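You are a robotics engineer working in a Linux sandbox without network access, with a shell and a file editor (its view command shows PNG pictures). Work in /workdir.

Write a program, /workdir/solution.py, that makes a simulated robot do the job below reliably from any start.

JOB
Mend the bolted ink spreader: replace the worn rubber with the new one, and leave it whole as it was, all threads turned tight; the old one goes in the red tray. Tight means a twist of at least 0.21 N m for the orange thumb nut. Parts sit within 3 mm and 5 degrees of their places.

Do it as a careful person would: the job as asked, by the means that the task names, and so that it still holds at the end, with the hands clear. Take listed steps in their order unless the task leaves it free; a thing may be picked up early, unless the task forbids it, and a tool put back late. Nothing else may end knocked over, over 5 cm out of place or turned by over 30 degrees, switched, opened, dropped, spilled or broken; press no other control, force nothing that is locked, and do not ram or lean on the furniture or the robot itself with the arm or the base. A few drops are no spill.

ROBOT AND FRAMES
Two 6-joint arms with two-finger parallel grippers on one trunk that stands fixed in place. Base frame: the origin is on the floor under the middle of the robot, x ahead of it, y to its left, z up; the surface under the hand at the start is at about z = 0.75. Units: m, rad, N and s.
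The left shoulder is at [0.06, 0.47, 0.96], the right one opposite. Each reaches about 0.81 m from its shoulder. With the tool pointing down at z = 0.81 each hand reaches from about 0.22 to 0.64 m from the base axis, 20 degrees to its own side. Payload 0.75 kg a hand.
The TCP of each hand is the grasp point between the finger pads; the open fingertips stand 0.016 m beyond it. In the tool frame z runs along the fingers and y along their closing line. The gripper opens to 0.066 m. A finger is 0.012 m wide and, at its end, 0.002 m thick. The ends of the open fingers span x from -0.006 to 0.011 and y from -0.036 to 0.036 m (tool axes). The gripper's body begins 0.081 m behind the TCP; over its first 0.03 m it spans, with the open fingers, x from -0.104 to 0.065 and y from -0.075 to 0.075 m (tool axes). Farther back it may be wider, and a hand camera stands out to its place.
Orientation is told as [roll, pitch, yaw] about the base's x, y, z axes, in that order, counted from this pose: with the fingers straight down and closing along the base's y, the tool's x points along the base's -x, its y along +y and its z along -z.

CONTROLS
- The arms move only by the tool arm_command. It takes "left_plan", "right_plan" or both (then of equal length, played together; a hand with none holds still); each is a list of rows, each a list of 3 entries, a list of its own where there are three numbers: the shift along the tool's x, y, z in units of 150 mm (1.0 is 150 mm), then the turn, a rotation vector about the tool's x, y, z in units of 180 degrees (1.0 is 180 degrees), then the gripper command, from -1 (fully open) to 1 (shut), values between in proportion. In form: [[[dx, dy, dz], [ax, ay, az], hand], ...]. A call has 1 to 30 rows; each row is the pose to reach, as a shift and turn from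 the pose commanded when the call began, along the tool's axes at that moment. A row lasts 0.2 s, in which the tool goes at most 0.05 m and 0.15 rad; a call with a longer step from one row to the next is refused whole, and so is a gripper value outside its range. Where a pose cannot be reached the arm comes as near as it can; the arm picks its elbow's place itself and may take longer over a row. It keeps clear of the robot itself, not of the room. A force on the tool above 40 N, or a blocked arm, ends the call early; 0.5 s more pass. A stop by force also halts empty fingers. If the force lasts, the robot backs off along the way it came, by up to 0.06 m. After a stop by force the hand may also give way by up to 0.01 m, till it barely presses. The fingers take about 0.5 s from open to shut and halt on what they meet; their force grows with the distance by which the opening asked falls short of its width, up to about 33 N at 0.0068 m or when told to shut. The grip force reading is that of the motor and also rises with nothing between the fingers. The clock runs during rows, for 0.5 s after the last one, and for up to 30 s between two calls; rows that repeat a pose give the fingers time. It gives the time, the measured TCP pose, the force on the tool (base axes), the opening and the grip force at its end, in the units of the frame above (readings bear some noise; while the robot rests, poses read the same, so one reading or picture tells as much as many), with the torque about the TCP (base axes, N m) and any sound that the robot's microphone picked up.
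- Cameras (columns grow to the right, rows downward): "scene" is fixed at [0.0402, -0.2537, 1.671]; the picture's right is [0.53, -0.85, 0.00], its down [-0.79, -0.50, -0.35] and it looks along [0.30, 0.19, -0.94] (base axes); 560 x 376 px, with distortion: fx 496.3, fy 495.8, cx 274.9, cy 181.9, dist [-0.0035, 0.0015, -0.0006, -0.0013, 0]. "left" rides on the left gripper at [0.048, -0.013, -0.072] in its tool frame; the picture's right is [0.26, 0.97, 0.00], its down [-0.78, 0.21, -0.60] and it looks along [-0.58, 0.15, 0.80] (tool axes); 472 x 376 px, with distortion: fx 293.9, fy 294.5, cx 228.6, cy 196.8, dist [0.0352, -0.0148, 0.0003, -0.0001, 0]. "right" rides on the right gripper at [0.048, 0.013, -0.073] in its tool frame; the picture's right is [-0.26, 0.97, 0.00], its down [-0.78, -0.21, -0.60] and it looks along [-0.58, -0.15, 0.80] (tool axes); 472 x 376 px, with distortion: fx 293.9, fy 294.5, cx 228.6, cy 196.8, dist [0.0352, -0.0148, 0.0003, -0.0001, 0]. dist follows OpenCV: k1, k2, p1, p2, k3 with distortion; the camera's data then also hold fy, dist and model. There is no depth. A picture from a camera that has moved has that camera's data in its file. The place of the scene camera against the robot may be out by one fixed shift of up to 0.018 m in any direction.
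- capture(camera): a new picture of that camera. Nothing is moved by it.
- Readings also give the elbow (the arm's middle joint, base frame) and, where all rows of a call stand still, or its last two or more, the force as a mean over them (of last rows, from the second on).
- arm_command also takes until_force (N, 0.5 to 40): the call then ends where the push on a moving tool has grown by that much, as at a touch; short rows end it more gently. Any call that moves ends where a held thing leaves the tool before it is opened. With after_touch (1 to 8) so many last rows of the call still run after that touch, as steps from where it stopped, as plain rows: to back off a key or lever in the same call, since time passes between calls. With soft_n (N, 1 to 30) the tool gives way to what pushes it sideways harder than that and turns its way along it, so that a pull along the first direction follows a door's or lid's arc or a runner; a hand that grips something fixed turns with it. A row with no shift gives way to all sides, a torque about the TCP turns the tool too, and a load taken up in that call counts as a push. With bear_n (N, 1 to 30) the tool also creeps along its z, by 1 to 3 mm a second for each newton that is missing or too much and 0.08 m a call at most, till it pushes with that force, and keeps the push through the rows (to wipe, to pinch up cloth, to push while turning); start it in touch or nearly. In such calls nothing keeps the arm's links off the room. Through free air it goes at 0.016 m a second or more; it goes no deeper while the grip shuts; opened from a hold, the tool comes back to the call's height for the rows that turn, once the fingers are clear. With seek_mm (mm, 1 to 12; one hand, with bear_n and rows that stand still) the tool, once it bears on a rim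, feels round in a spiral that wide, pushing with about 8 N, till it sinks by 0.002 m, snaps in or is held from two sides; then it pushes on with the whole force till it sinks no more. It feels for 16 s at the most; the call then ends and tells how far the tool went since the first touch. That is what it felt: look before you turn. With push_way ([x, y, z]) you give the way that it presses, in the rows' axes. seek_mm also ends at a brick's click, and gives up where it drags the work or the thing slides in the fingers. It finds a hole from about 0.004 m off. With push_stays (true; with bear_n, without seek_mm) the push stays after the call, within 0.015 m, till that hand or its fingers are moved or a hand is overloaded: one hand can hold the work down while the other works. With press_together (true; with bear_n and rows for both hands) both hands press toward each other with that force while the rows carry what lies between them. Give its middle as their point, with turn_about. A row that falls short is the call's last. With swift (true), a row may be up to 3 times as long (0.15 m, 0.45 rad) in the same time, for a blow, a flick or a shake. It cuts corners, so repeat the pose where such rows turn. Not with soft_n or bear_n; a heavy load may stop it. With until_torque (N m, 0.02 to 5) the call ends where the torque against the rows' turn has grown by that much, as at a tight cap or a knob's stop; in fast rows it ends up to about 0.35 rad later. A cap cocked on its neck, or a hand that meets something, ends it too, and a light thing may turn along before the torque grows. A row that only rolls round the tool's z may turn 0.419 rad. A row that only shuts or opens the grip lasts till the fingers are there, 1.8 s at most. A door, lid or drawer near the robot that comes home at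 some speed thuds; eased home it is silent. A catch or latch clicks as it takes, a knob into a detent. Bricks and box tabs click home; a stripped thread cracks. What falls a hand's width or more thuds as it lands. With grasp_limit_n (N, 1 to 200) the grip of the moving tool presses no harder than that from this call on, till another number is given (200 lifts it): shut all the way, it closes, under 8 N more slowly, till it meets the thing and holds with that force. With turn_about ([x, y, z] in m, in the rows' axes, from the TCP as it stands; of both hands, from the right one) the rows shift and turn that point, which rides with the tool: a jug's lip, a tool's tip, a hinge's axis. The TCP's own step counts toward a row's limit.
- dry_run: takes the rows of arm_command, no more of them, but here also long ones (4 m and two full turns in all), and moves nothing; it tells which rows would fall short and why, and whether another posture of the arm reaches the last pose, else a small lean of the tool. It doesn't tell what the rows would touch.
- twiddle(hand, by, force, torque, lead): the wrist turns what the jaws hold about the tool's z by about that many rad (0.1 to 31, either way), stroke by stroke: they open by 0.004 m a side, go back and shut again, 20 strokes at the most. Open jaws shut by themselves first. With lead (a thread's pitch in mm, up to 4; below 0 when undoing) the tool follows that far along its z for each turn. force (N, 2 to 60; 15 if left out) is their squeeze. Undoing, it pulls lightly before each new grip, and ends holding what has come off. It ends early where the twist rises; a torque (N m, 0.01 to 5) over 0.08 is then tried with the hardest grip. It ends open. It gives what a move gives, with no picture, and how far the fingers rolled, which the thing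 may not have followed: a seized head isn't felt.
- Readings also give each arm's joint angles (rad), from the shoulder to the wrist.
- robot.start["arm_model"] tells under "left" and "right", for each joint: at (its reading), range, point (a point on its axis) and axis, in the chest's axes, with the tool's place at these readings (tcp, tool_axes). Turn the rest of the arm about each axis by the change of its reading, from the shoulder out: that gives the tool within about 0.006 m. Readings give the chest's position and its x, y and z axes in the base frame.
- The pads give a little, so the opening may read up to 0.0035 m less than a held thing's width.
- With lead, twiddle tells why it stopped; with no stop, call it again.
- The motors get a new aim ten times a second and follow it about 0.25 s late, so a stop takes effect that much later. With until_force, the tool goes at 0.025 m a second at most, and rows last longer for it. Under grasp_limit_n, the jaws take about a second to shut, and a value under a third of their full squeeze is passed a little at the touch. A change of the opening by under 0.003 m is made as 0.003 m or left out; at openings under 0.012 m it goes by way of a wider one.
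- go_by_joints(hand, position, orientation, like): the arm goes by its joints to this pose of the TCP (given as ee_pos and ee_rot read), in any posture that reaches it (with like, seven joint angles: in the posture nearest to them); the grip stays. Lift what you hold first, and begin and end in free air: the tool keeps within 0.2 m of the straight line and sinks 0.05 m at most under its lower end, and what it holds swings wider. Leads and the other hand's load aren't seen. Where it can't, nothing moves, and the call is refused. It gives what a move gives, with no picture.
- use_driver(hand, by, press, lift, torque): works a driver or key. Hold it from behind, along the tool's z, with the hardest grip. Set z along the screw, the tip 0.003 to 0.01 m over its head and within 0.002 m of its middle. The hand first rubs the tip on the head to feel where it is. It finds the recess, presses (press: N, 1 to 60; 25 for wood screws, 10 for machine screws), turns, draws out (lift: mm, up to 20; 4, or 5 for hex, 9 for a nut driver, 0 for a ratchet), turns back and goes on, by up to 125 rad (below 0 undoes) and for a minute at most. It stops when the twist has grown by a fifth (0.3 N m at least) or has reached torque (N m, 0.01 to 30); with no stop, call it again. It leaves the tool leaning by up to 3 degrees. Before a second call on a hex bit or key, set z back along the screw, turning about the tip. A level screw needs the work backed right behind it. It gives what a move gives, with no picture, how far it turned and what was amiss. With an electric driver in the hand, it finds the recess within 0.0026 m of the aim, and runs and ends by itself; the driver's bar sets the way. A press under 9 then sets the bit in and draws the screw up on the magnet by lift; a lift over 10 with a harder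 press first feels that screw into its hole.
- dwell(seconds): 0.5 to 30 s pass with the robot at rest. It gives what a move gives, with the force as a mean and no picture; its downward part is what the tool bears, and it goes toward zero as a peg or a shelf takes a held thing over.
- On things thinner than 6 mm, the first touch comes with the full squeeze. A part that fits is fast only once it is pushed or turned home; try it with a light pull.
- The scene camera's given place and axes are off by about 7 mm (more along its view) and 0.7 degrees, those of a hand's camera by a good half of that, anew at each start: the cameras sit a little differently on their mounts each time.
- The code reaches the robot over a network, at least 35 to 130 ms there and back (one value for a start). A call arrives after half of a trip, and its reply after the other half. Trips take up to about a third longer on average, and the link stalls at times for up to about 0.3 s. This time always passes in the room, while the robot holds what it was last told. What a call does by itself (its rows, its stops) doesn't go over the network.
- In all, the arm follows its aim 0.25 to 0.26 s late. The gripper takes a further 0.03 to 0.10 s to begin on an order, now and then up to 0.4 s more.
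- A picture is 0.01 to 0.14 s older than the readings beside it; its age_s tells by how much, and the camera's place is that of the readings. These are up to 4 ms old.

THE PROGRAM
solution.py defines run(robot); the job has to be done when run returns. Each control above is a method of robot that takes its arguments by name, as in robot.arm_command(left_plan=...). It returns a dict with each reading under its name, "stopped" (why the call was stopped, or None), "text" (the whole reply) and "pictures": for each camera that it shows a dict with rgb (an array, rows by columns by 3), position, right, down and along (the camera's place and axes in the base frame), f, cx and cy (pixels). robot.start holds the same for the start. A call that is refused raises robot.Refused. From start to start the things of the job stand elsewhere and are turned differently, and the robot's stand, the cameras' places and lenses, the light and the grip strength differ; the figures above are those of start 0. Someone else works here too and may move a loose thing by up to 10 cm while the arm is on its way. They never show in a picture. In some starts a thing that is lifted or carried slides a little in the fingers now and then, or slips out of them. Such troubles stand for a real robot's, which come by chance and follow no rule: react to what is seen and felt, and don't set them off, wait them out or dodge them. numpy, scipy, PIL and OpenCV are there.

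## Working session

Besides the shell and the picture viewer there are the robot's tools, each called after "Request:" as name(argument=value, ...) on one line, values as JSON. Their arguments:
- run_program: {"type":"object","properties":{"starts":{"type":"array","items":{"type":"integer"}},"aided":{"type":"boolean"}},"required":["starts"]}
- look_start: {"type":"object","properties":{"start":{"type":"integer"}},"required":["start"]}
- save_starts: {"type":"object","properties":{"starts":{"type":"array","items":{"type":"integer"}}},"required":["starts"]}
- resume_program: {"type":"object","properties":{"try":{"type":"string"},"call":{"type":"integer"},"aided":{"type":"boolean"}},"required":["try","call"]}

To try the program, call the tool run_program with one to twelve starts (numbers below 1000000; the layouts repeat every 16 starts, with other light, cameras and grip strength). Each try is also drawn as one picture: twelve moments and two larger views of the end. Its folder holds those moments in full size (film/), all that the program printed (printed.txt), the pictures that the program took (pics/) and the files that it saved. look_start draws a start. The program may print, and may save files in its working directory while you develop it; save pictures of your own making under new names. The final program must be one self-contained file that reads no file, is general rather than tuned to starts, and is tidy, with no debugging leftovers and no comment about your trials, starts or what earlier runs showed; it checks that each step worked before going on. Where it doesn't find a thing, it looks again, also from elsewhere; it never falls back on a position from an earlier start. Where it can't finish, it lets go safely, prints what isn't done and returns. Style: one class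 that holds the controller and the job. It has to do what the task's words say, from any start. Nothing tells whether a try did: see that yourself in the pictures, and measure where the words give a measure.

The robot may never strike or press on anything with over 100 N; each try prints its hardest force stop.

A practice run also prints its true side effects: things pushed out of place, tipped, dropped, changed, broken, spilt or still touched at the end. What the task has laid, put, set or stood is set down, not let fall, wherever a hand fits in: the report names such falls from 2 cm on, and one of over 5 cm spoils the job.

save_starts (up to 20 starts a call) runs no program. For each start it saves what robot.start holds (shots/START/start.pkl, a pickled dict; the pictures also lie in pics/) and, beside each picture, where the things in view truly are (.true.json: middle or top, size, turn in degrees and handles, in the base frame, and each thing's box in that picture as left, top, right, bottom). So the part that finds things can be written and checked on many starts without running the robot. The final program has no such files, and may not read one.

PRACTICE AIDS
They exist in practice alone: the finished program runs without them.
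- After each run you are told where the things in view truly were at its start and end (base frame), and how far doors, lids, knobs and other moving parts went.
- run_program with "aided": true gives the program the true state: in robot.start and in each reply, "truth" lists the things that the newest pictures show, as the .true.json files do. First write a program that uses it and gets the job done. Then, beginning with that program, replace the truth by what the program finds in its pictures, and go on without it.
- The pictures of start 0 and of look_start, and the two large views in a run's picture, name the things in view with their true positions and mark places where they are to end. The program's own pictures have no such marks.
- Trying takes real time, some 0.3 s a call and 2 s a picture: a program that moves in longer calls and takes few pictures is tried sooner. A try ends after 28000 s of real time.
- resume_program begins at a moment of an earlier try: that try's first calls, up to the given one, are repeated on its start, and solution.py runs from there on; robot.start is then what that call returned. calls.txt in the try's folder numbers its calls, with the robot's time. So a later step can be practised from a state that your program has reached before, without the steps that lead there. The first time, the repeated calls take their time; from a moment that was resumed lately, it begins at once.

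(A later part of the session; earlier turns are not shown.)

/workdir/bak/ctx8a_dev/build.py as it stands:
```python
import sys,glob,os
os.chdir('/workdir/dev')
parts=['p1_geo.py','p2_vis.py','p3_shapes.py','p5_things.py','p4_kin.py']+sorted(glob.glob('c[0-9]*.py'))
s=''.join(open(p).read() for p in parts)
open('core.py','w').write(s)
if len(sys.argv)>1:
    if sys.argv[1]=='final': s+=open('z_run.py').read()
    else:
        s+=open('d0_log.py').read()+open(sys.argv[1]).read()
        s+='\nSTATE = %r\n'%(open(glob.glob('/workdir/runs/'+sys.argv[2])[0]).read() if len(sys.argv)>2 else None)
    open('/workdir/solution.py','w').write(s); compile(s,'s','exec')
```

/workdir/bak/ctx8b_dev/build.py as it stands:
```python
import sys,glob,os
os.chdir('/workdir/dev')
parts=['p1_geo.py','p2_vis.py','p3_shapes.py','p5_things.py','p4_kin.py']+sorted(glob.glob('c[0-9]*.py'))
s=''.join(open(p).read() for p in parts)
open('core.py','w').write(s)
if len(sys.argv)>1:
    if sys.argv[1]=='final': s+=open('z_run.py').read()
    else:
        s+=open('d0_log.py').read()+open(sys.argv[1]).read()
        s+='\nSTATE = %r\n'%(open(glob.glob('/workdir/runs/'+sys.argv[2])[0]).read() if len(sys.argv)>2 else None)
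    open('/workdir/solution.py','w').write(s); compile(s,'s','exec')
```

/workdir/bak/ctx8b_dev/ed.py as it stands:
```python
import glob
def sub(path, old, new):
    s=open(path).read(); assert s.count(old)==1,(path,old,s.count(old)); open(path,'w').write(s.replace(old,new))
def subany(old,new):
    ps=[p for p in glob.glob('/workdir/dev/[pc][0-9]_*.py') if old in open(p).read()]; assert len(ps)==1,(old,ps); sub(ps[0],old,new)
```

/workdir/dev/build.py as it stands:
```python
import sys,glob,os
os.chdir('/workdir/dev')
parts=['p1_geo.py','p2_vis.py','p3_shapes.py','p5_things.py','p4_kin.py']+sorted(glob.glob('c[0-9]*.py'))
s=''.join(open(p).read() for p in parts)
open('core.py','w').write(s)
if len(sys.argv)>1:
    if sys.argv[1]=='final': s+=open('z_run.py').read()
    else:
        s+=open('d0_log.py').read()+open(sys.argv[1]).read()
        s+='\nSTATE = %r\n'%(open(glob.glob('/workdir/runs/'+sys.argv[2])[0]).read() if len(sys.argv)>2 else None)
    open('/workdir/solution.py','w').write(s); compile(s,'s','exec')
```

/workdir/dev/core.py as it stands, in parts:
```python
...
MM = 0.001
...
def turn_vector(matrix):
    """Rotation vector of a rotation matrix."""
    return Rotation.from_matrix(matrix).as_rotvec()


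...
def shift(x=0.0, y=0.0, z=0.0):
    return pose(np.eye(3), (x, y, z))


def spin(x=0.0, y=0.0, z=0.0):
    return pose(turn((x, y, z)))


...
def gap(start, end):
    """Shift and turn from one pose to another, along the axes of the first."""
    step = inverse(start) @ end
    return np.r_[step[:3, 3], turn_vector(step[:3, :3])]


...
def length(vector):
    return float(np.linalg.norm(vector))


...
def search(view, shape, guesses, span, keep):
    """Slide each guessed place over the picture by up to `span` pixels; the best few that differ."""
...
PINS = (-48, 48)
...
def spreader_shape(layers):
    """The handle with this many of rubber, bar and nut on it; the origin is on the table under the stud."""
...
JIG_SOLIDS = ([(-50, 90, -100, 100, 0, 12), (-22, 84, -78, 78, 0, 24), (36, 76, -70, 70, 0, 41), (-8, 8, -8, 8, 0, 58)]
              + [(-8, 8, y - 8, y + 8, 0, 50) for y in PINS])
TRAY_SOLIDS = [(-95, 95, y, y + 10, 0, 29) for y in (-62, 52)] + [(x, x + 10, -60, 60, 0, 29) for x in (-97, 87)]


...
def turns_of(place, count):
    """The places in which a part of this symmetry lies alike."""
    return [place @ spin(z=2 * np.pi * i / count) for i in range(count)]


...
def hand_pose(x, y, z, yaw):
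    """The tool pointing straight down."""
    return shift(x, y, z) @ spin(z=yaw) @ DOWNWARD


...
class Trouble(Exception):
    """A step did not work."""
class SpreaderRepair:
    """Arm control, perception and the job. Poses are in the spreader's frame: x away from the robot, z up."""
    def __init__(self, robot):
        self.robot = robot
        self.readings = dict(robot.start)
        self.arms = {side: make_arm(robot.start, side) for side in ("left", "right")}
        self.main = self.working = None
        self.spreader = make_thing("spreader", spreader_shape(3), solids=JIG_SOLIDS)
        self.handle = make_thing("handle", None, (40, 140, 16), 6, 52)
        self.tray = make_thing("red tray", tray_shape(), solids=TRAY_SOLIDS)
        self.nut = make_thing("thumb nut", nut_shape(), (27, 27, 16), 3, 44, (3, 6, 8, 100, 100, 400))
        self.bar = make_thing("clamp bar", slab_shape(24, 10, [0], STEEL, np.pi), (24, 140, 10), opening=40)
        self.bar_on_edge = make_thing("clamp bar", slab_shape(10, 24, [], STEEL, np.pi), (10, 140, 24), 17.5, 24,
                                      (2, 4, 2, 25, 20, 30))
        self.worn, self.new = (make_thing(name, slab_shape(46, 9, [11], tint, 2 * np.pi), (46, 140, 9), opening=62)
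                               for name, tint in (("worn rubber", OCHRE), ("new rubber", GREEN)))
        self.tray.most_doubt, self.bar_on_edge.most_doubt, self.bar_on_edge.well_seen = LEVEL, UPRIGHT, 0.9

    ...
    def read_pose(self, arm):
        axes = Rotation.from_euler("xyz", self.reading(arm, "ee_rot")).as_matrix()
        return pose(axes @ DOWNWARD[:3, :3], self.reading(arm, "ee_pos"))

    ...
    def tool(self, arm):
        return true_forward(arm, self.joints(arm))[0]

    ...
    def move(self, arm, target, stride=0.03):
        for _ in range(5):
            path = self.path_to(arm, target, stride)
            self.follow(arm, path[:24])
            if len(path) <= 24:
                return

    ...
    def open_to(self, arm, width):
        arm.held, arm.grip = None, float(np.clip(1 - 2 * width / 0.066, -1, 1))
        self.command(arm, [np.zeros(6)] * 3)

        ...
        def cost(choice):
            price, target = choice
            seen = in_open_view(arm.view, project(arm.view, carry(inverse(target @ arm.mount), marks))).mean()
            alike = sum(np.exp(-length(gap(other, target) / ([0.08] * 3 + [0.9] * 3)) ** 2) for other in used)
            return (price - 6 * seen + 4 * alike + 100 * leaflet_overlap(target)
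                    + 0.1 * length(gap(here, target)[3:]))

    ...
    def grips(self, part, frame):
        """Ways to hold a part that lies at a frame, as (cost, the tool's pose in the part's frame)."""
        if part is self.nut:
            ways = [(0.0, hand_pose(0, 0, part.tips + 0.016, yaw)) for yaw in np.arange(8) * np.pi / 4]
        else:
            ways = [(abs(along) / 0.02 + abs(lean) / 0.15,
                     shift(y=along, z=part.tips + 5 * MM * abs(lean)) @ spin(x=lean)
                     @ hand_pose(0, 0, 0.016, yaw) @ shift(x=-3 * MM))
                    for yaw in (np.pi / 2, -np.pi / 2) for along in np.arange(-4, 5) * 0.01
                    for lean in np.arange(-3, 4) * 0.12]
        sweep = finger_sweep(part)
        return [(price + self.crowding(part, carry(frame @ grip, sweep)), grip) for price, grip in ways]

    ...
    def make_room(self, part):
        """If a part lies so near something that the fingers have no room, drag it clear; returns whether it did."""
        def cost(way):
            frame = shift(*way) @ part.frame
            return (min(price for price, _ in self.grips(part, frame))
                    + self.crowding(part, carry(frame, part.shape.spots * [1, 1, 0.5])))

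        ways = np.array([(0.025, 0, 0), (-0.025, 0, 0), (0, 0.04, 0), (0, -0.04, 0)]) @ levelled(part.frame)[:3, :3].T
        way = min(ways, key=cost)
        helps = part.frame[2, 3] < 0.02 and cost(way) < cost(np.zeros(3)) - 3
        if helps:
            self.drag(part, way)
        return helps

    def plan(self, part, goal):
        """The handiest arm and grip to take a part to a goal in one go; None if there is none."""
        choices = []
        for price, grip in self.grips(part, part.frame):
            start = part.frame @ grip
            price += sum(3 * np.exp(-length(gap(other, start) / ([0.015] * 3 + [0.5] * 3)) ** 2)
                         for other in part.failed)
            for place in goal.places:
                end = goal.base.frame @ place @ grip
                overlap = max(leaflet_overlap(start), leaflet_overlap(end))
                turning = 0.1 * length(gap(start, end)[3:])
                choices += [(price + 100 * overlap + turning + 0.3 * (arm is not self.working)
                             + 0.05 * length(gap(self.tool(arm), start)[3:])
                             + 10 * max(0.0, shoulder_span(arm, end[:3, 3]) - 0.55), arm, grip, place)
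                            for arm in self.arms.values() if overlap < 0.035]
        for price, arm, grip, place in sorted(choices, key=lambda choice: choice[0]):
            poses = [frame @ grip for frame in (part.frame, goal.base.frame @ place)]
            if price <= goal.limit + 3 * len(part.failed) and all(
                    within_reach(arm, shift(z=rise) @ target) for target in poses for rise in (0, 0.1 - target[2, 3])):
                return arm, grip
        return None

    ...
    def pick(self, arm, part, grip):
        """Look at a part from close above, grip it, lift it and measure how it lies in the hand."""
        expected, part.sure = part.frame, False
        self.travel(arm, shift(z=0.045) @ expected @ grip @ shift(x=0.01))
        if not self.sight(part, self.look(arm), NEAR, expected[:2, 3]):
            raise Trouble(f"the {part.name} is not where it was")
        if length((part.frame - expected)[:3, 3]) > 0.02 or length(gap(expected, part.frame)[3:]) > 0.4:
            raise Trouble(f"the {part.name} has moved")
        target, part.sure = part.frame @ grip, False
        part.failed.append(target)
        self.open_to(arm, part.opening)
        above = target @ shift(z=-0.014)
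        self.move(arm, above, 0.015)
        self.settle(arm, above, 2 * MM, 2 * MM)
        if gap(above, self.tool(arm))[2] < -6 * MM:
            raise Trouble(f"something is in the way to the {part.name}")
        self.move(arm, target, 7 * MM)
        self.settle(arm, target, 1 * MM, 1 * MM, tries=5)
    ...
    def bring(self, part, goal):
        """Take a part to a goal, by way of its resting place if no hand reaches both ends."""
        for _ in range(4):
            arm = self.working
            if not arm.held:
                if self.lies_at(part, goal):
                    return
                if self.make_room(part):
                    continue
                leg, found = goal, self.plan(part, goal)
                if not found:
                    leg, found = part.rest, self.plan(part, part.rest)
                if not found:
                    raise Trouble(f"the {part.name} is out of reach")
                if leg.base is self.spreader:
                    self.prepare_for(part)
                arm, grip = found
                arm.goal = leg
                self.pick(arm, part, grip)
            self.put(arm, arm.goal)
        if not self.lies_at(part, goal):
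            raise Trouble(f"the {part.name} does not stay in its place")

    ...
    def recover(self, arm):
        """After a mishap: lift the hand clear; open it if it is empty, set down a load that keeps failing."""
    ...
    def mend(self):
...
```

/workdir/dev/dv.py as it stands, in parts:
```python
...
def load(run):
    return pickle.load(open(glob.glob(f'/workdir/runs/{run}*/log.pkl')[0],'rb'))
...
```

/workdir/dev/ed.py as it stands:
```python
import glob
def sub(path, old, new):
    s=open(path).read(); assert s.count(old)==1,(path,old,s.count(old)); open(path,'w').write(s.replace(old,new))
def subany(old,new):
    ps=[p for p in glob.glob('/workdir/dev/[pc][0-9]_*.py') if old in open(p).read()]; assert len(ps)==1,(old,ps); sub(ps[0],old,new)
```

View /workdir/runs/029_start114/film.png

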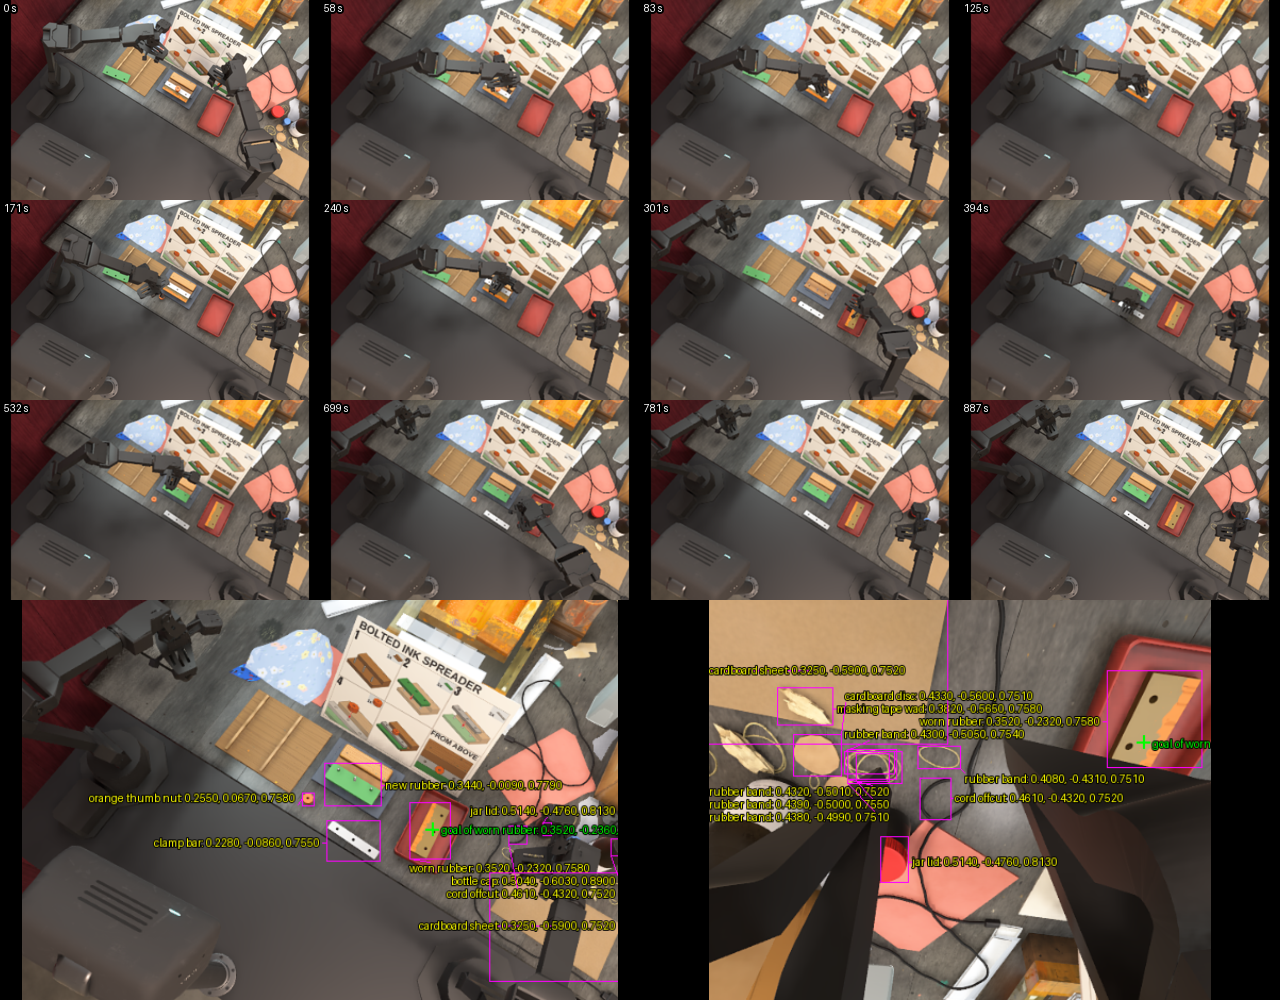

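```bash
cd /workdir/dev; cat > e24.py <<'E'
def experiment(x):
    import re
    for arm in x.arms.values(): arm.base = np.eye(4)
    arm = x.arms['right']; x.move(x.arms['left'], hand_pose(.3, .44, .99, -.5))
    first = True
    for y in (-0.08, -0.2, 0.03):
      for yaw in (np.pi / 2, 0.0, np.pi) if y == -.08 else (np.pi / 2,):
        x.move(arm, hand_pose(.27, y, .88, yaw))
        for width in (0.04, 0.0):
            x.open_to(arm, width)
            for tilt in (0, 0.3, -0.3):
                out = []
                for px in (.2, .21, .22, .225, .23, .235, .24, .25):
                    here = x.read_pose(arm); zs = np.arange(.83, .745, -.003)
                    steps = [gap(here, shift(px, y, z - .016) @ spin(y=tilt) @ hand_pose(0, 0, .016, yaw)) for z in zs]
                    rows = [[(s[:3] / 0.15).tolist(), (s[3:] / np.pi).tolist(), arm.grip] for s in steps]
                    r = x.robot.dry_run(right_plan=rows)
                    m = re.search(r'rows? (\d+)', r['text'])
                    if first and m: print({k: v for k, v in r.items() if k != 'pictures'}); first = False
                    out.append('%d' % round(zs[int(m.group(1)) - 1] * 1000) if m else '-')
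                print('y %.2f yaw %.1f w %.2f tilt %.1f' % (y, yaw, width, tilt), ' '.join(out))
E
python3 build.py e24.py
```

```text
(no output)
```

Request:
run_program(starts=[114])

```text
start 114: the program ran to its end; ended at 61 s after 257 calls; force stops 0; side effects: none; picture: runs/030_start114/film.png
truly, at the start (base frame, m): new rubber middle [0.263, 0.303, 0.77], turned 101.0 degrees; clamp bar middle [0.355, -0.01, 0.789], turned -90.0 degrees; orange thumb nut middle [0.355, -0.01, 0.802], turned -90.0 degrees; worn rubber middle [0.344, -0.01, 0.779], turned -90.0 degrees; red tray top [0.352, -0.236, 0.754], turned -86.0 degrees; red tray middle [0.352, -0.236, 0.764], turned -86.0 degrees; spreader leaflet middle [0.566, -0.042, 0.883], turned -91.0 degrees; spreader handle middle [0.386, -0.01, 0.783], turned -90.0 degrees; spreader jig middle [0.375, -0.01, 0.762], turned -90.0 degrees; spares board middle [0.346, 0.233, 0.758], turned -91.0 degrees; rubber band middle [0.408, -0.431, 0.751], turned -90.0 degrees; cord offcut middle [0.461, -0.432, 0.752]; jar lid middle [0.514, -0.476, 0.813], turned -90.0 degrees; pigment jar middle [0.514, -0.476, 0.784], turned -90.0 degrees; foam offcut middle [0.585, 0.244, 0.752], its own corners [[0.508, 0.325, 0.752], [0.495, 0.182, 0.752], [0.659, 0.187, 0.752], [0.676, 0.284, 0.752]], 100% lying open; rubber band middle [0.439, -0.5, 0.755], turned -90.0 degrees
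truly, at the end (base frame, m): new rubber middle [0.263, 0.303, 0.77], turned 101.0 degrees; clamp bar middle [0.355, -0.01, 0.789], turned -90.0 degrees; orange thumb nut middle [0.355, -0.01, 0.802], turned -90.0 degrees; worn rubber middle [0.344, -0.01, 0.779], turned -90.0 degrees; spreader jig middle [0.375, -0.01, 0.762], turned -90.0 degrees; spreader handle middle [0.386, -0.01, 0.783], turned -90.0 degrees; spares board middle [0.346, 0.233, 0.758], turned -91.0 degrees; red tray middle [0.352, -0.236, 0.764], turned -86.0 degrees; spreader leaflet middle [0.566, -0.042, 0.883], turned -91.0 degrees; cloth scrap middle [0.476, 0.408, 0.751], its own corners [[0.449, 0.454, 0.751], [0.454, 0.391, 0.751], [0.493, 0.364, 0.751], [0.513, 0.424, 0.751]], 100% lying open; flowered cloth middle [0.593, 0.312, 0.753], its own corners [[0.485, 0.425, 0.753], [0.475, 0.222, 0.751], [0.689, 0.28, 0.756], [0.665, 0.372, 0.752]], 100% lying open; foam offcut middle [0.585, 0.244, 0.752], its own corners [[0.508, 0.325, 0.752], [0.495, 0.182, 0.752], [0.659, 0.187, 0.752], [0.676, 0.284, 0.752]], 100% lying open
{'stopped': None, 'text': "right hand would fall short: row 2, 3, 4, 5, 6, 7, 8, 9, 10, 11, 12, 13, 14, 15, 16, 17, 18, 19, 20, 21, 22, 23, 24, 25, 26, 27, 28, 29 (row 2: the arm would meet the robot's body; short by 0.005 m and 0.0 rad; no clear posture reaches the last pose from here; it does with the tool turned by [0.0, 0.524, 0.017] rad about the base axes)", 'right hand would fall short': "row 2, 3, 4, 5, 6, 7, 8, 9, 10, 11, 12, 13, 14, 15, 16, 17, 18, 19, 20, 21, 22, 23, 24, 25, 26, 27, 28, 29 (row 2: the arm would meet the robot's body; short by 0.005 m and 0.0 rad; no clear posture reaches the last pose from here; it does with the tool turned by [0.0, 0.524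, 0.017] rad about the base axes)"}
y -0.08 yaw 1.6 w 0.04 tilt 0.0 827 809 779 752 752 752 752 746
y -0.08 yaw 1.6 w 0.04 tilt 0.3 797 - - - - - - -
y -0.08 yaw 1.6 w 0.04 tilt -0.3 830 827 818 812 806 797 785 776
y -0.08 yaw 1.6 w 0.00 tilt 0.0 776 752 752 752 752 752 752 749
y -0.08 yaw 1.6 w 0.00 tilt 0.3 - - - - - - - -
y -0.08 yaw 1.6 w 0.00 tilt -0.3 812 800 779 776 776 776 776 776
y -0.08 yaw 0.0 w 0.04 tilt 0.0 779 752 752 752 752 746 - -
y -0.08 yaw 0.0 w 0.04 tilt 0.3 - - - - - - - -
y -0.08 yaw 0.0 w 0.04 tilt -0.3 812 794 785 773 773 773 773 773
y -0.08 yaw 0.0 w 0.00 tilt 0.0 779 752 752 752 752 746 - -
y -0.08 yaw 0.0 w 0.00 tilt 0.3 - - - - - - - -
y -0.08 yaw 0.0 w 0.00 tilt -0.3 809 794 785 773 773 773 773 773
y -0.08 yaw 3.1 w 0.04 tilt 0.0 773 - - - - - - -
y -0.08 yaw 3.1 w 0.04 tilt 0.3 - - - - - - - -
y -0.08 yaw 3.1 w 0.04 tilt -0.3 809 794 779 764 764 764 764 764
y -0.08 yaw 3.1 w 0.00 tilt 0.0 776 - - - - - - -
y -0.08 yaw 3.1 w 0.00 tilt 0.3 - - - - - - - -
y -0.08 yaw 3.1 w 0.00 tilt -0.3 809 797 782 764 764 764 764 764
y -0.20 yaw 1.6 w 0.04 tilt 0.0 830 815 791 755 755 755 755 752
y -0.20 yaw 1.6 w 0.04 tilt 0.3 809 - - - - - - -
y -0.20 yaw 1.6 w 0.04 tilt -0.3 830 830 821 815 809 803 791 779
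y -0.20 yaw 1.6 w 0.00 tilt 0.0 779 755 755 755 755 755 755 752
y -0.20 yaw 1.6 w 0.00 tilt 0.3 - - - - - - - -
y -0.20 yaw 1.6 w 0.00 tilt -0.3 815 803 782 779 779 779 779 779
y 0.03 yaw 1.6 w 0.04 tilt 0.0 824 803 773 746 746 746 746 -
y 0.03 yaw 1.6 w 0.04 tilt 0.3 791 - - - - - - -
y 0.03 yaw 1.6 w 0.04 tilt -0.3 830 821 812 806 800 791 779 770
y 0.03 yaw 1.6 w 0.00 tilt 0.0 770 746 746 746 746 746 746 -
y 0.03 yaw 1.6 w 0.00 tilt 0.3 - - - - - - - -
y 0.03 yaw 1.6 w 0.00 tilt -0.3 806 794 773 770 770 770 770 770
calls 17 clock 58.5 real 177
```

```bash
cd /workdir/dev; python3 - <<'E'
from ed import *
subany('''              + [(-8, 8, y - 8, y + 8, 0, 50) for y in PINS])
''','''              + [(-8, 8, y - 8, y + 8, 0, 50) for y in PINS])
OFF_BENCH = [(-400, -163, -700, 700, -50, 90)]  # beyond the bench's front edge, where the robot's body may be
''')
subany('solids=JIG_SOLIDS)','solids=JIG_SOLIDS + OFF_BENCH)')
subany('''        if part is self.nut:
            ways = [(0.0, hand_pose(0, 0, part.tips + 0.016, yaw)) for yaw in np.arange(8) * np.pi / 4]
        else:
            ways = [(abs(along) / 0.02 + abs(lean) / 0.15,
                     shift(y=along, z=part.tips + 5 * MM * abs(lean)) @ spin(x=lean)
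                     @ hand_pose(0, 0, 0.016, yaw) @ shift(x=-3 * MM))
                    for yaw in (np.pi / 2, -np.pi / 2) for along in np.arange(-4, 5) * 0.01
                    for lean in np.arange(-3, 4) * 0.12]
''','''        symmetry, alongs, back = (8, [0.0], 0.0) if part is self.nut else (2, np.arange(-4, 5) * 0.01, 3 * MM)
        ways = [(abs(along) / 0.02 + abs(lean) / 0.15,
                 turned @ shift(y=along, z=part.tips + 5 * MM * abs(lean)) @ spin(x=lean)
                 @ hand_pose(0, 0, 0.016, np.pi / 2) @ shift(x=-back))
                for turned in turns_of(np.eye(4), symmetry) for along in alongs for lean in np.arange(-3, 4) * 0.12]
''')
subany('''                         for other in part.failed)
''','''                         for _, other in part.failed)
''')
subany('''                             + 0.05 * length(gap(self.tool(arm), start)[3:])
''','''                             + 0.5 * sum(side == arm.side for side, _ in part.failed)
                             + 0.05 * length(gap(self.tool(arm), start)[3:])
''')
subany('part.failed.append(target)','part.failed.append((arm.side, target))')
subany('''                if not found:
                    raise Trouble(f"the {part.name} is out of reach")
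''','''                if not found:
                    part.sure = False
                    raise Trouble(f"the {part.name} is out of reach")
''')
E
python3 build.py; cat > t47.py <<'E'
from t41 import *
def st(run,tag):
    class R: pass
    r=R(); r.start=pickle.load(open('/workdir/shots/0/start.pkl','rb')); x=SpreaderRepair(r)
    new={k:getattr(x,k) for k in ('spreader','tray','nut','bar','worn','new','handle')}
    x.__dict__.update(pickle.loads(zlib.decompress(base64.b64decode(open(glob.glob(f'/workdir/runs/{run}/state_{tag}*')[0]).read()))))
    for k,t in new.items(): getattr(x,k).solids=t.solids; getattr(x,k).failed=[]
    return x
if __name__=='__main__':
    x=st('029_start117','s10'); print(x.nut.frame[:3,3]*1e3,np.degrees(turn_vector(x.nut.frame[:3,:3])),x.nut.frame[:3,2])
    t=time.time(); r=x.plan(x.nut,x.nut_seat); print(r and (r[0].side,r[1][:3,3]*1e3,(x.nut.frame@r[1])[:3,:3]),time.time()-t)
    print(sorted(round(c,1) for c,g in x.grips(x.nut,x.nut.frame))[:10])
    x=st('029_start114','s09'); x.drag=lambda p,w:print('drag',w)
    for px in (-.1,-.12,-.125,-.128,-.14,-.085,-.078,-.075,-.07,-.063):
        x.bar.frame=shift(px,-.04,0); t=time.time(); print(px,x.make_room(x.bar),'%.1fs'%(time.time()-t))
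    x.bar.frame=x.bar.rest.places[0]
    for px in (-.1,-.14,-.066):
        x.nut.frame=shift(px,.075,0); print('nut',px,x.make_room(x.nut),x.plan(x.nut,x.nut_seat)[1][:3,:3].round(2).tolist())
    x.new.frame=x.bar.frame@shift(z=.01); x.nut.frame=x.nut.rest.places[0]; print('relay',x.make_room(x.new),sorted(round(c,1) for c,g in x.grips(x.new,x.new.frame))[:4])
E
python3 t47.py; awk '{n=substr($1,2)+0} n>=555 && n<=563' ../runs/029_start117/dev.txt | cut -c1-170
```

```text
[20.76 51.41 36.16] [ 27.86  12.13 132.59] [0.41 0.01 0.91]
('right', array([ 2.69,  2.69, 19.74]), array([[ 0.98,  0.  , -0.18],
       [ 0.  , -1.  , -0.01],
       [-0.18,  0.01, -0.98]])) 0.5437192916870117
[np.float64(0.0), np.float64(0.0), np.float64(0.8), np.float64(0.8), np.float64(0.8), np.float64(0.8), np.float64(1.6), np.float64(1.6), np.float64(1.6), np.float64(1.6)]
-0.1 False 0.2s
-0.12 False 0.3s
-0.125 False 0.2s
-0.128 False 0.2s
drag [0.03 0.   0.  ]
-0.14 True 0.2s
-0.085 False 0.2s
-0.078 False 0.2s
-0.075 False 0.2s
drag [-0.03  0.    0.  ]
-0.07 True 0.3s
drag [-0.03  0.    0.  ]
-0.063 True 0.3s
nut -0.1 False [[0.0, 1.0, 0.0], [1.0, -0.0, 0.0], [0.0, 0.0, -1.0]]
nut -0.14 False [[1.0, -0.0, 0.0], [-0.0, -1.0, 0.0], [0.0, 0.0, -1.0]]
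nut -0.066 False [[1.0, -0.0, 0.0], [-0.0, -1.0, 0.0], [0.0, 0.0, -1.0]]
relay False [np.float64(0.0), np.float64(0.0), np.float64(0.5), np.float64(0.5)]
[557 1536s] DROP ('thumb nut', 9) tool [31.71 61.62 82.39] w 1.0 lies (array([24., 52., 44.]), 24)
[557 1536s] TROUBLE dropped thumb nut (array([24., 52., 44.]), 24)
[560 1543s] move [  3.  70. 175.] r [-1.35 -1.99  0.66 -1.72 -1.83 -1.68] q6 1.15 F [5.7 6.6 1. ] M [-0.03  0.13 -0.01] w 39.8 0.0
[561 1543s]   sight thumb nut 0.91 0.91 1.00 [20.76 51.41 36.16] [ 27.86  12.13 132.59] err [ 0.   -0.53 -0.52] tilt 24
[561 1543s] PLAN thumb nut -> spreader None
[561 1543s] PLAN thumb nut -> bench None
[561 1543s] TROUBLE the thumb nut is out of reach
[563 1546s] PLAN thumb nut -> spreader None
[563 1546s] PLAN thumb nut -> bench None
[563 1546s] TROUBLE the thumb nut is out of reach
```

```bash
cd /workdir/dev; python3 - <<'E'
from ed import *
subany('(-400, -163,','(-400, -156,')
subany('cost(np.zeros(3)) - 3','cost(np.zeros(3)) - 2')
E
cat > e25.py <<'E'
def experiment(x):
    fresh = SpreaderRepair(x.robot)
    for name in ('spreader', 'tray', 'nut', 'bar', 'worn', 'new', 'handle'):
        getattr(x, name).solids = getattr(fresh, name).solids
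    part = x.nut if x.k == 9 else x.bar
    x.working = x.arms['right']; part.sure = False
    if part is x.nut: part.frame = shift(.03, .06, .01); x.spreader.shape = spreader_shape(2)
    x.recover(x.working)
    x.mend()
E
python3 build.py e25.py '029_start114/state_s08*'; sed -n '226,234p' ../runs/029_start114/calls.txt; sed -n '555,560p' ../runs/029_start117/calls.txt
```

```text
226 447.3 s arm_command
227 448.9 s arm_command
228 450.3 s arm_command
229 450.4 s capture
230 451.7 s arm_command
231 453.0 s arm_command
232 455.1 s arm_command
233 456.7 s arm_command
234 462.9 s arm_command
555 1533.5 s arm_command
556 1536.3 s arm_command
557 1536.3 s capture
558 1537.5 s arm_command
559 1539.3 s arm_command
560 1542.8 s arm_command
```

Request:
resume_program(try="029_start114", call=229, aided=true)

```text
start 114: the program ran to its end; ended at 866 s after 213 calls; force stops 0; side effects: none; picture: runs/031_start114/film.png
truly, at the start (base frame, m): new rubber middle [0.263, 0.303, 0.77], turned 101.0 degrees; clamp bar middle [0.355, -0.01, 0.789], turned -90.0 degrees; orange thumb nut middle [0.355, -0.01, 0.802], turned -90.0 degrees; worn rubber middle [0.344, -0.01, 0.779], turned -90.0 degrees; red tray top [0.352, -0.236, 0.754], turned -86.0 degrees; red tray middle [0.352, -0.236, 0.764], turned -86.0 degrees; spreader leaflet middle [0.566, -0.042, 0.883], turned -91.0 degrees; spreader handle middle [0.386, -0.01, 0.783], turned -90.0 degrees; spreader jig middle [0.375, -0.01, 0.762], turned -90.0 degrees; spares board middle [0.346, 0.233, 0.758], turned -91.0 degrees; rubber band middle [0.408, -0.431, 0.751], turned -90.0 degrees; cord offcut middle [0.461, -0.432, 0.752]; jar lid middle [0.514, -0.476, 0.813], turned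 -90.0 degrees; pigment jar middle [0.514, -0.476, 0.784], turned -90.0 degrees; foam offcut middle [0.585, 0.244, 0.752], its own corners [[0.508, 0.325, 0.752], [0.495, 0.182, 0.752], [0.659, 0.187, 0.752], [0.676, 0.284, 0.752]], 100% lying open; rubber band middle [0.439, -0.5, 0.755], turned -90.0 degrees
truly, at the end (base frame, m): new rubber middle [0.345, -0.01, 0.779], turned -91.0 degrees; clamp bar middle [0.355, -0.009, 0.789], turned -91.0 degrees; orange thumb nut middle [0.355, -0.01, 0.802], turned 173.0 degrees; worn rubber middle [0.352, -0.232, 0.758], turned -175.0 degrees; red tray top [0.352, -0.236, 0.754], turned -86.0 degrees; rubber band middle [0.408, -0.431, 0.751], turned -90.0 degrees; masking tape wad middle [0.382, -0.565, 0.758], turned -115.0 degrees; bottle cap middle [0.504, -0.603, 0.89], turned -162.0 degrees; rubber band middle [0.43, -0.505, 0.754], turned -90.0 degrees; jar lid middle [0.514, -0.476, 0.813], turned -90.0 degrees; rubber band middle [0.432, -0.501, 0.752], turned -90.0 degrees; rubber band middle [0.439, -0.5, 0.755], turned -90.0 degrees; rubber band middle [0.438, -0.499, 0.751], turned -90.0 degrees; cardboard sheet middle [0.325, -0.59, 0.752], turned -90.0 degrees; cord offcut middle [0.461, -0.432, 0.752]; cardboard disc middle [0.433, -0.56, 0.751], turned -90.0 degrees
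241 the clamp bar does not get down to its place on the spreader
277 the thumb nut has moved
286 the thumb nut has moved
296 the thumb nut has moved
The spreader is mended and the worn rubber lies in the red tray.
calls 408 clock 866.2 real 842
```

```bash
cd /workdir; awk '{n=substr($1,2)+0} n<=245' runs/031_start114/dev.txt | grep -v "settle\|move" | cut -c1-250 | head -24;  awk '{n=substr($1,2)+0} n>=268 && n<=312' runs/031_start114/dev.txt | grep -v "settle\|move \[" | cut -c1-170; cd dev; python3 build.py e25.py '029_start117/state_s09*'
```

```text
[202 469s]   sight clamp bar 0.85 0.68 1.00 [-126.75  -73.61    1.51] [-0.12  2.36 -2.07] err [1.45 2.39 1.5 ] tilt 0
[204 479s] shut r [-126.88  -69.08   86.51] q6 -0.38 F [ 0.4 -0.5 -0.2] M [ 0.15 -0.05 -0.01] w 0.0 25.0
[207 488s] arm_command {'bear_n': 4} STOP: None | right joints allow a turn about the tool's z of: [3.491, -2.618]
[212 496s]   sight clamp bar 0.85 0.85 1.00 [-112.64  -70.03    1.57] [-1.22  0.48 -1.71] err [0.4  3.08 1.57] tilt 0
[212 496s] PLAN clamp bar -> spreader ('right', array([ 0. ,  3. , 17.5]), array([ 0.,  0., -1.]), array([-0., -1.,  0.]))
[215 510s]   sight spreader 0.81 0.73 1.00 [ 0.29  0.61 -0.12] [-0.25 -1.1  -0.5 ] err [ 0.65 -0.51  0.77] tilt 0
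[218 518s]   sight clamp bar 0.90 0.81 1.00 [-113.64  -70.21    0.37] [-0.32 -0.46 -1.9 ] err [-0.68  2.82  0.37] tilt 0
[223 524s]   sight clamp bar 0.93 0.72 1.00 [-113.68  -69.58   -0.28] [-0.07 -0.6  -1.87] err [-0.73  3.43 -0.28] tilt 0
[224 526s] shut r [-113.63  -66.52   17.36] q6 -0.41 F [-0.7 -1.7  0.3] M [ 0.06 -0.05  0.03] w 23.6 32.6
[226 529s]   held clamp bar 0.92 0.64 [ 2.7  -0.18 17.86] up [  0.26  -0.05 -57.3 ] err [-0.55  2.44 -0.3 ] tilt 0
[228 531s]   held clamp bar 0.94 0.66 [ 2.72 -0.12 17.89] up [  0.22  -0.42 -57.3 ] err [0.1  1.79 0.4 ] tilt 1
[228 531s]   sight spreader 0.78 0.37 0.93 [-0.17  1.85  1.16] [-0.23 -0.45 -0.08] err [0.56 0.94 1.7 ] tilt 0
[241 550s]    trace (-0.4 -0.6 21.1) (0.3 -0.2 18.0) (0.5 -0.5 14.9) (-0.3 -0.9 10.7) (0.9 0.0 10.6) (0.9 0.1 10.5) (0.9 0.1 10.3)
[241 550s] creep [-1.  5. 52.] None r [ 0.92  0.09 10.26 -1.45 -2.53  1.17] q6 -0.57 F [ -6.9 -10.2   8. ] M [-0.24  0.1   0.03] w 23.6 33.1
[241 550s] TROUBLE the clamp bar does not get down to its place on the spreader
[268 588s]    trace (-0.0 -0.3 20.3) (0.6 0.8 19.9) (0.5 1.3 19.8) (0.2 -0.1 19.3) (-1.4 -2.1 10.5) (0.1 -0.7 10.6) (0.2 -0.2 6.8) (0.6 -0.3 4.3) (0.2 -0.2 1.2)
[268 588s] creep [-0.  5. 51.] None r [ 0.18 -0.21  1.18 -1.19 -0.26  1.05] q6 -0.56 F [ 0.6 -0.6 -1.3] M [-0.07  0.03  0.03] w 23.6 33.2
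[271 591s]   sight clamp bar 0.91 0.66 1.00 [ 0.51  1.32 34.5 ] [-0.1  -0.85 -0.03] err [0.44 0.33 0.5 ] tilt 0
[271 591s] MARK s09
[271 591s] PLAN thumb nut -> spreader ('right', array([ 0.,  0., 19.]), array([ 0.,  0., -1.]), array([-0., -1.,  0.]))
[274 600s]   sight spreader 0.85 0.77 1.00 [ 0.19  1.1  -0.64] [-0.36 -0.07 -0.17] err [ 0.15  0.22 -0.3 ] tilt 0
[277 609s]   sight thumb nut 0.80 0.80 1.00 [-98.92  77.83   0.25] [ 0.02 -0.68 43.36] err [1.   0.79 0.25] tilt 0
[277 609s] TROUBLE the thumb nut has moved
[280 615s] PLAN thumb nut -> spreader ('right', array([ 0.,  0., 19.]), array([ 0.,  0., -1.]), array([-0.71, -0.71,  0.  ]))
[283 624s]   sight spreader 0.84 0.77 1.00 [ 0.43  1.01 -0.68] [-0.42 -0.03 -0.19] err [ 0.42  0.16 -0.37] tilt 0
[286 632s]   sight thumb nut 0.78 0.78 1.00 [-98.81  78.     0.  ] [  0.69  -0.26 -45.61] err [1.12 0.93 0.  ] tilt 0
[286 632s] TROUBLE the thumb nut has moved
[290 640s] PLAN thumb nut -> spreader ('right', array([ 0.,  0., 19.]), array([ 0.,  0., -1.]), array([ 0.71, -0.71,  0.  ]))
[293 649s]   sight spreader 0.84 0.77 1.00 [ 0.35  1.13 -0.76] [-0.37 -0.05 -0.15] err [ 0.32  0.27 -0.43] tilt 0
[296 657s]   sight thumb nut 0.79 0.79 1.00 [-99.21  77.74   0.44] [ 0.21 -0.49 43.71] err [0.74 0.69 0.44] tilt 0
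[296 657s] TROUBLE the thumb nut has moved
[299 663s] PLAN thumb nut -> spreader ('right', array([ 0.,  0., 19.]), array([ 0.,  0., -1.]), array([-0.71, -0.71,  0.  ]))
[302 672s]   sight spreader 0.84 0.77 1.00 [ 0.28  1.1  -0.76] [-0.35 -0.07 -0.18] err [ 0.24  0.21 -0.42] tilt 0
[305 680s]   sight thumb nut 0.78 0.78 1.00 [-98.85  77.9   -0.09] [ 0.24 -0.5  43.85] err [ 1.1   0.85 -0.1 ] tilt 0
[309 687s]   sight thumb nut 0.90 0.90 1.00 [-99.1   78.03   0.39] [ 0.06 -0.48 43.69] err [0.84 0.99 0.39] tilt 0
[310 690s] shut r [-98.56  76.76  19.36] q6 -0.34 F [ 0.  -0.8 -0.3] M [ 0.07 -0.09  0.02] w 26.8 12.8
[312 693s]   held thumb nut 0.90 0.73 [-1.7  -0.17 19.58] up [  0.51   0.74 -57.29] err [ 0.29  1.88 -0.8 ] tilt 0
```

Request:
resume_program(try="029_start117", call=557, aided=true)

```text
start 117: the program ran to its end; ended at 1711 s after 97 calls; force stops 1, the hardest at 46 N; side effects: none; picture: runs/032_start117/film.png
truly, at the start (base frame, m): new rubber middle [0.456, 0.138, 0.768], turned 10.0 degrees; clamp bar middle [0.405, -0.11, 0.789], turned -90.0 degrees; orange thumb nut middle [0.405, -0.11, 0.802], turned -90.0 degrees; worn rubber middle [0.394, -0.11, 0.779], turned -90.0 degrees; red tray top [0.401, -0.307, 0.754], turned -98.0 degrees; spreader handle middle [0.436, -0.11, 0.783], turned -90.0 degrees; spreader jig middle [0.425, -0.11, 0.762], turned -90.0 degrees; spares board middle [0.391, 0.188, 0.758], turned -87.0 degrees; red tray middle [0.401, -0.307, 0.764], turned -98.0 degrees; spreader leaflet middle [0.635, -0.14, 0.883], turned -90.0 degrees; foam offcut middle [0.635, 0.144, 0.752], its own corners [[0.558, 0.225, 0.752], [0.545, 0.082, 0.752], [0.709, 0.087, 0.752], [0.726, 0.184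, 0.752]], 100% lying open; flowered cloth middle [0.643, 0.212, 0.753], its own corners [[0.535, 0.325, 0.753], [0.525, 0.122, 0.751], [0.739, 0.18, 0.756], [0.715, 0.272, 0.752]], 100% lying open; cloth scrap middle [0.526, 0.308, 0.751], its own corners [[0.499, 0.354, 0.751], [0.504, 0.291, 0.751], [0.543, 0.264, 0.751], [0.563, 0.324, 0.751]], 100% lying open; rubber band middle [0.459, -0.531, 0.751], turned -90.0 degrees
truly, at the end (base frame, m): new rubber middle [0.395, -0.109, 0.779], turned -91.0 degrees; clamp bar middle [0.405, -0.11, 0.789], turned -90.0 degrees; orange thumb nut middle [0.405, -0.11, 0.802], turned -84.0 degrees; worn rubber middle [0.405, -0.308, 0.758], turned -8.0 degrees; red tray top [0.401, -0.307, 0.754], turned -98.0 degrees; red tray middle [0.401, -0.307, 0.764], turned -98.0 degrees; rubber band middle [0.459, -0.531, 0.751], turned -90.0 degrees; cord offcut middle [0.511, -0.532, 0.752]; spares board middle [0.391, 0.188, 0.758], turned -87.0 degrees; cloth scrap middle [0.526, 0.308, 0.751], its own corners [[0.499, 0.354, 0.751], [0.504, 0.291, 0.751], [0.543, 0.264, 0.751], [0.563, 0.324, 0.751]], 100% lying open; rubber band middle [0.48, -0.605, 0.754], turned -90.0 degrees; rubber band middle [0.482, -0.601, 0.752], turned -90.0 degrees; rubber band middle [0.489, -0.6, 0.755], turned -90.0 degrees; rubber band middle [0.488, -0.599, 0.751], turned -90.0 degrees; jar lid middle [0.564, -0.576, 0.813], turned -90.0 degrees; masking tape wad middle [0.432, -0.665, 0.758], turned -115.0 degrees
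The spreader is mended and the worn rubber lies in the red tray.
calls 638 clock 1711.3 real 459
```

```bash
cd /workdir/dev; python3 - <<'E'
from ed import *
subany('''            raise Trouble(f"the {part.name} is not where it was")
''','''            raise Trouble(f"the {part.name} is not where it was")
        twins = turns_of(part.frame, round(2 * np.pi / part.shape.headings))
        part.frame = min(twins, key=lambda twin: length(gap(expected, twin)))
''')
E
cd ../runs; awk '{n=substr($1,2)+0} n>=296 && n<=400' 029_start119/dev.txt | grep -v "move \[" | cut -c1-200 | head -60
```

```text
[296 549s]   held clamp bar 0.94 0.61 [ 3.22  0.07 19.54] up [  0.53   0.41 -57.3 ] err [ 1.74 -2.55  0.39] tilt 180
[298 551s]   held clamp bar 0.92 0.59 [ 3.15  0.05 19.68] up [  0.68   0.32 -57.3 ] err [ 0.5  -1.37  0.16] tilt 179
[298 551s]   sight spreader 0.71 0.35 1.00 [ 2.25 -2.2   1.51] [ 0.26 -0.13  0.25] err [ 1.18 -1.22  1.87] tilt 0
[306 563s] settle x6 l [ 0.16  0.38 -0.38  1.95 -0.72  0.07] q6 0.70 F [-0.9  1.1 -1.9] M [-0.03  0.02  0.  ] w 23.5 32.7
[312 571s]    trace (-0.5 0.5 22.2) (1.9 -1.8 21.8) (1.3 -0.5 19.8) (0.1 -0.2 22.6) (0.7 -1.0 19.6) (0.4 -0.8 19.6)
[312 571s] creep [ 2. -6. 54.] None l [ 0.42 -0.82 19.65 -7.55 -5.47  1.41] q6 0.70 F [-5.3  6.9  0.8] M [-0.06 -0.12 -0.04] w 23.5 32.8
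[312 571s] TROUBLE the clamp bar does not get down to its place on the spreader
[314 574s]    trace (-1.0 -0.1 -0.7)
[314 574s] creep [ 3. -7. 78.] None l [-0.96 -0.11 -0.72  0.44  1.83  0.82] q6 0.70 F [-4.6  5.5 -0.4] M [-0.07 -0.02  0.  ] w 23.5 32.3
[318 579s]   held clamp bar 0.94 0.61 [ 3.14  0.   19.68] up [  0.58   0.64 -57.29] err [ 0.66 -1.93 -0.37] tilt 179
[318 579s]   sight spreader 0.71 0.35 1.00 [ 2.26 -2.44  1.56] [ 0.44 -0.14  0.41] err [ 1.17 -1.48  1.94] tilt 0
[328 594s] settle x8 l [ 0.67 -0.15 -1.22 -1.51  0.45  0.63] q6 0.70 F [ 3.3 -4.9 -1.2] M [ 0.11  0.03 -0.03] w 23.5 32.4
[334 602s]    trace (0.6 -0.2 25.1) (1.5 -1.5 22.3) (1.6 -1.5 22.2) (0.7 -0.7 22.2) (0.9 -0.8 22.2) (1.0 -0.8 22.2)
[334 602s] creep [ 2. -6. 54.] None l [ 0.97 -0.83 22.16 -6.52 -6.01  0.08] q6 0.70 F [-0.9  1.   8.9] M [-0.01 -0.02  0.  ] w 23.5 33.0
[334 602s] TROUBLE the clamp bar does not get down to its place on the spreader
[339 608s]   held clamp bar 0.94 0.61 [ 3.21  0.03 22.19] up [  0.15   0.27 -57.3 ] err [ 0.96 -1.9   0.1 ] tilt 178
[339 608s]   sight spreader 0.67 0.37 1.00 [ 2.13 -2.98  1.43] [ 0.52 -0.07  0.44] err [ 1.09 -2.05  1.76] tilt 0
[349 623s] settle x8 l [ 1.17 -0.16  1.62 -2.36 -4.17 -4.44] q6 0.70 F [ 3.5 -3.5 -1. ] M [ 0.    0.01 -0.03] w 23.5 32.8
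[357 634s]    trace (0.1 0.7 24.2) (-0.9 0.3 22.1) (0.4 -0.6 23.0) (0.9 -0.9 19.8) (1.1 -1.3 19.8) (0.8 -0.7 19.7) (0.7 -0.2 19.7) (0.4 -0.8 19.5)
[357 634s] creep [ 2. -7. 56.] None l [ 0.38 -0.81 19.46 -6.99 -4.32 -1.37] q6 0.70 F [-4.   3.6  3.9] M [ 0.   -0.09  0.03] w 23.5 32.8
[357 634s] TROUBLE the clamp bar does not get down to its place on the spreader
[359 636s]    trace (-1.2 0.5 -4.5)
[359 636s] creep [ 4. -8. 80.] None l [-1.21  0.53 -4.47  5.64  2.04  0.74] q6 0.70 F [ 2.  -1.1  2.9] M [0.05 0.07 0.02] w 23.5 32.7
[362 642s] settle x0 l [ 0.18  1.05 -0.35 -1.77 -0.9   4.11] q6 0.53 F [ 3.  -3.7 -1.3] M [ 0.03  0.07 -0.02] w 23.5 32.9
[367 650s]   sight clamp bar 0.85 0.83 1.00 [-100.48  -24.29    3.33] [ 1.07 -1.21  0.24] err [ 0.41 -2.39  3.33] tilt 180
[367 650s] PLAN clamp bar -> spreader ('left', array([ 0. , -3. , 17.5]), array([ 0.,  0., -1.]), array([-0.,  1.,  0.]))
[369 656s]   sight spreader 0.71 0.56 1.00 [ 3.2  -0.51  0.54] [-0.42 -3.03 -0.05] err [0.39 0.71 2.43] tilt 0
[371 658s]   sight clamp bar 0.91 0.80 1.00 [-100.1   -24.97    0.69] [ 0.04 -1.25  0.03] err [ 0.79 -2.97  0.69] tilt 180
[373 661s] settle x0 l [ 0.58 -1.65  1.11 -3.29 -0.54  0.54] q6 0.52 F [ 0.2 -0.3  0. ] M [ 0.    0.03 -0.01] w 39.6 0.0
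[374 663s] settle x0 l [-0.24 -0.2   0.03 -1.13 -1.86 -3.08] q6 0.52 F [-1.   2.8 -0.9] M [-0.03 -0.07  0.  ] w 39.6 0.2
[375 663s]   sight clamp bar 0.92 0.70 1.00 [-100.38  -25.77   -0.12] [-0.21 -1.11  0.01] err [ 0.52 -3.75 -0.12] tilt 180
[376 665s] shut l [-101.21  -28.06   18.44] q6 0.53 F [-2.7  3.6  0.1] M [-0.04 -0.06  0.  ] w 23.5 33.1
[378 668s]   held clamp bar 0.94 0.64 [ 2.3   0.05 18.64] up [  0.46   0.52 -57.3 ] err [ 1.   -2.64  0.16] tilt 180
[380 670s]   held clamp bar 0.93 0.63 [ 2.31  0.   18.63] up [  0.41   0.73 -57.29] err [ 0.17 -2.33  0.37] tilt 179
[380 670s]   sight spreader 0.74 0.33 1.00 [ 1.85 -2.64  1.85] [ 0.19 -0.1  -0.01] err [ 0.79 -1.76  2.2 ] tilt 0
[383 675s] settle x1 l [-0.1  -0.12 -0.05  3.09  0.84  1.61] q6 0.70 F [-3.5  5.1 -0.8] M [-0.07 -0.04  0.  ] w 23.5 33.2
[394 690s]    trace (-0.1 -0.7 20.7) (0.9 -1.2 19.4) (0.7 -1.1 19.4) (0.8 -1.1 19.4) (-0.9 1.8 18.9) (-0.6 1.5 13.4) (0.3 1.0 14.0) (-1.4 1.9 6.2) (0.1 1.4 5.2) (0.2 1.3 4.4) (0.4 1.0 0.7)
[394 690s] creep [ 2. -5. 53.] None l [0.38 1.03 0.68 3.19 1.28 0.28] q6 0.70 F [-0.8  2.5 -0.2] M [0.06 0.07 0.02] w 23.5 32.6
[397 693s]   sight clamp bar 0.93 0.64 1.00 [ 1.77 -0.69 34.31] [-0.2  -0.15 -0.03] err [-0.25  1.33  0.31] tilt 180
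[397 693s] MARK s09
[397 693s] PLAN thumb nut -> spreader ('left', array([ 0.,  0., 19.]), array([ 0.,  0., -1.]), array([0.71, 0.71, 0.  ]))
[399 696s]   sight spreader 0.82 0.68 1.00 [ 2.37 -0.18  0.56] [-0.15 -0.99 -0.03] err [0.79 0.89 1.39] tilt 0
```

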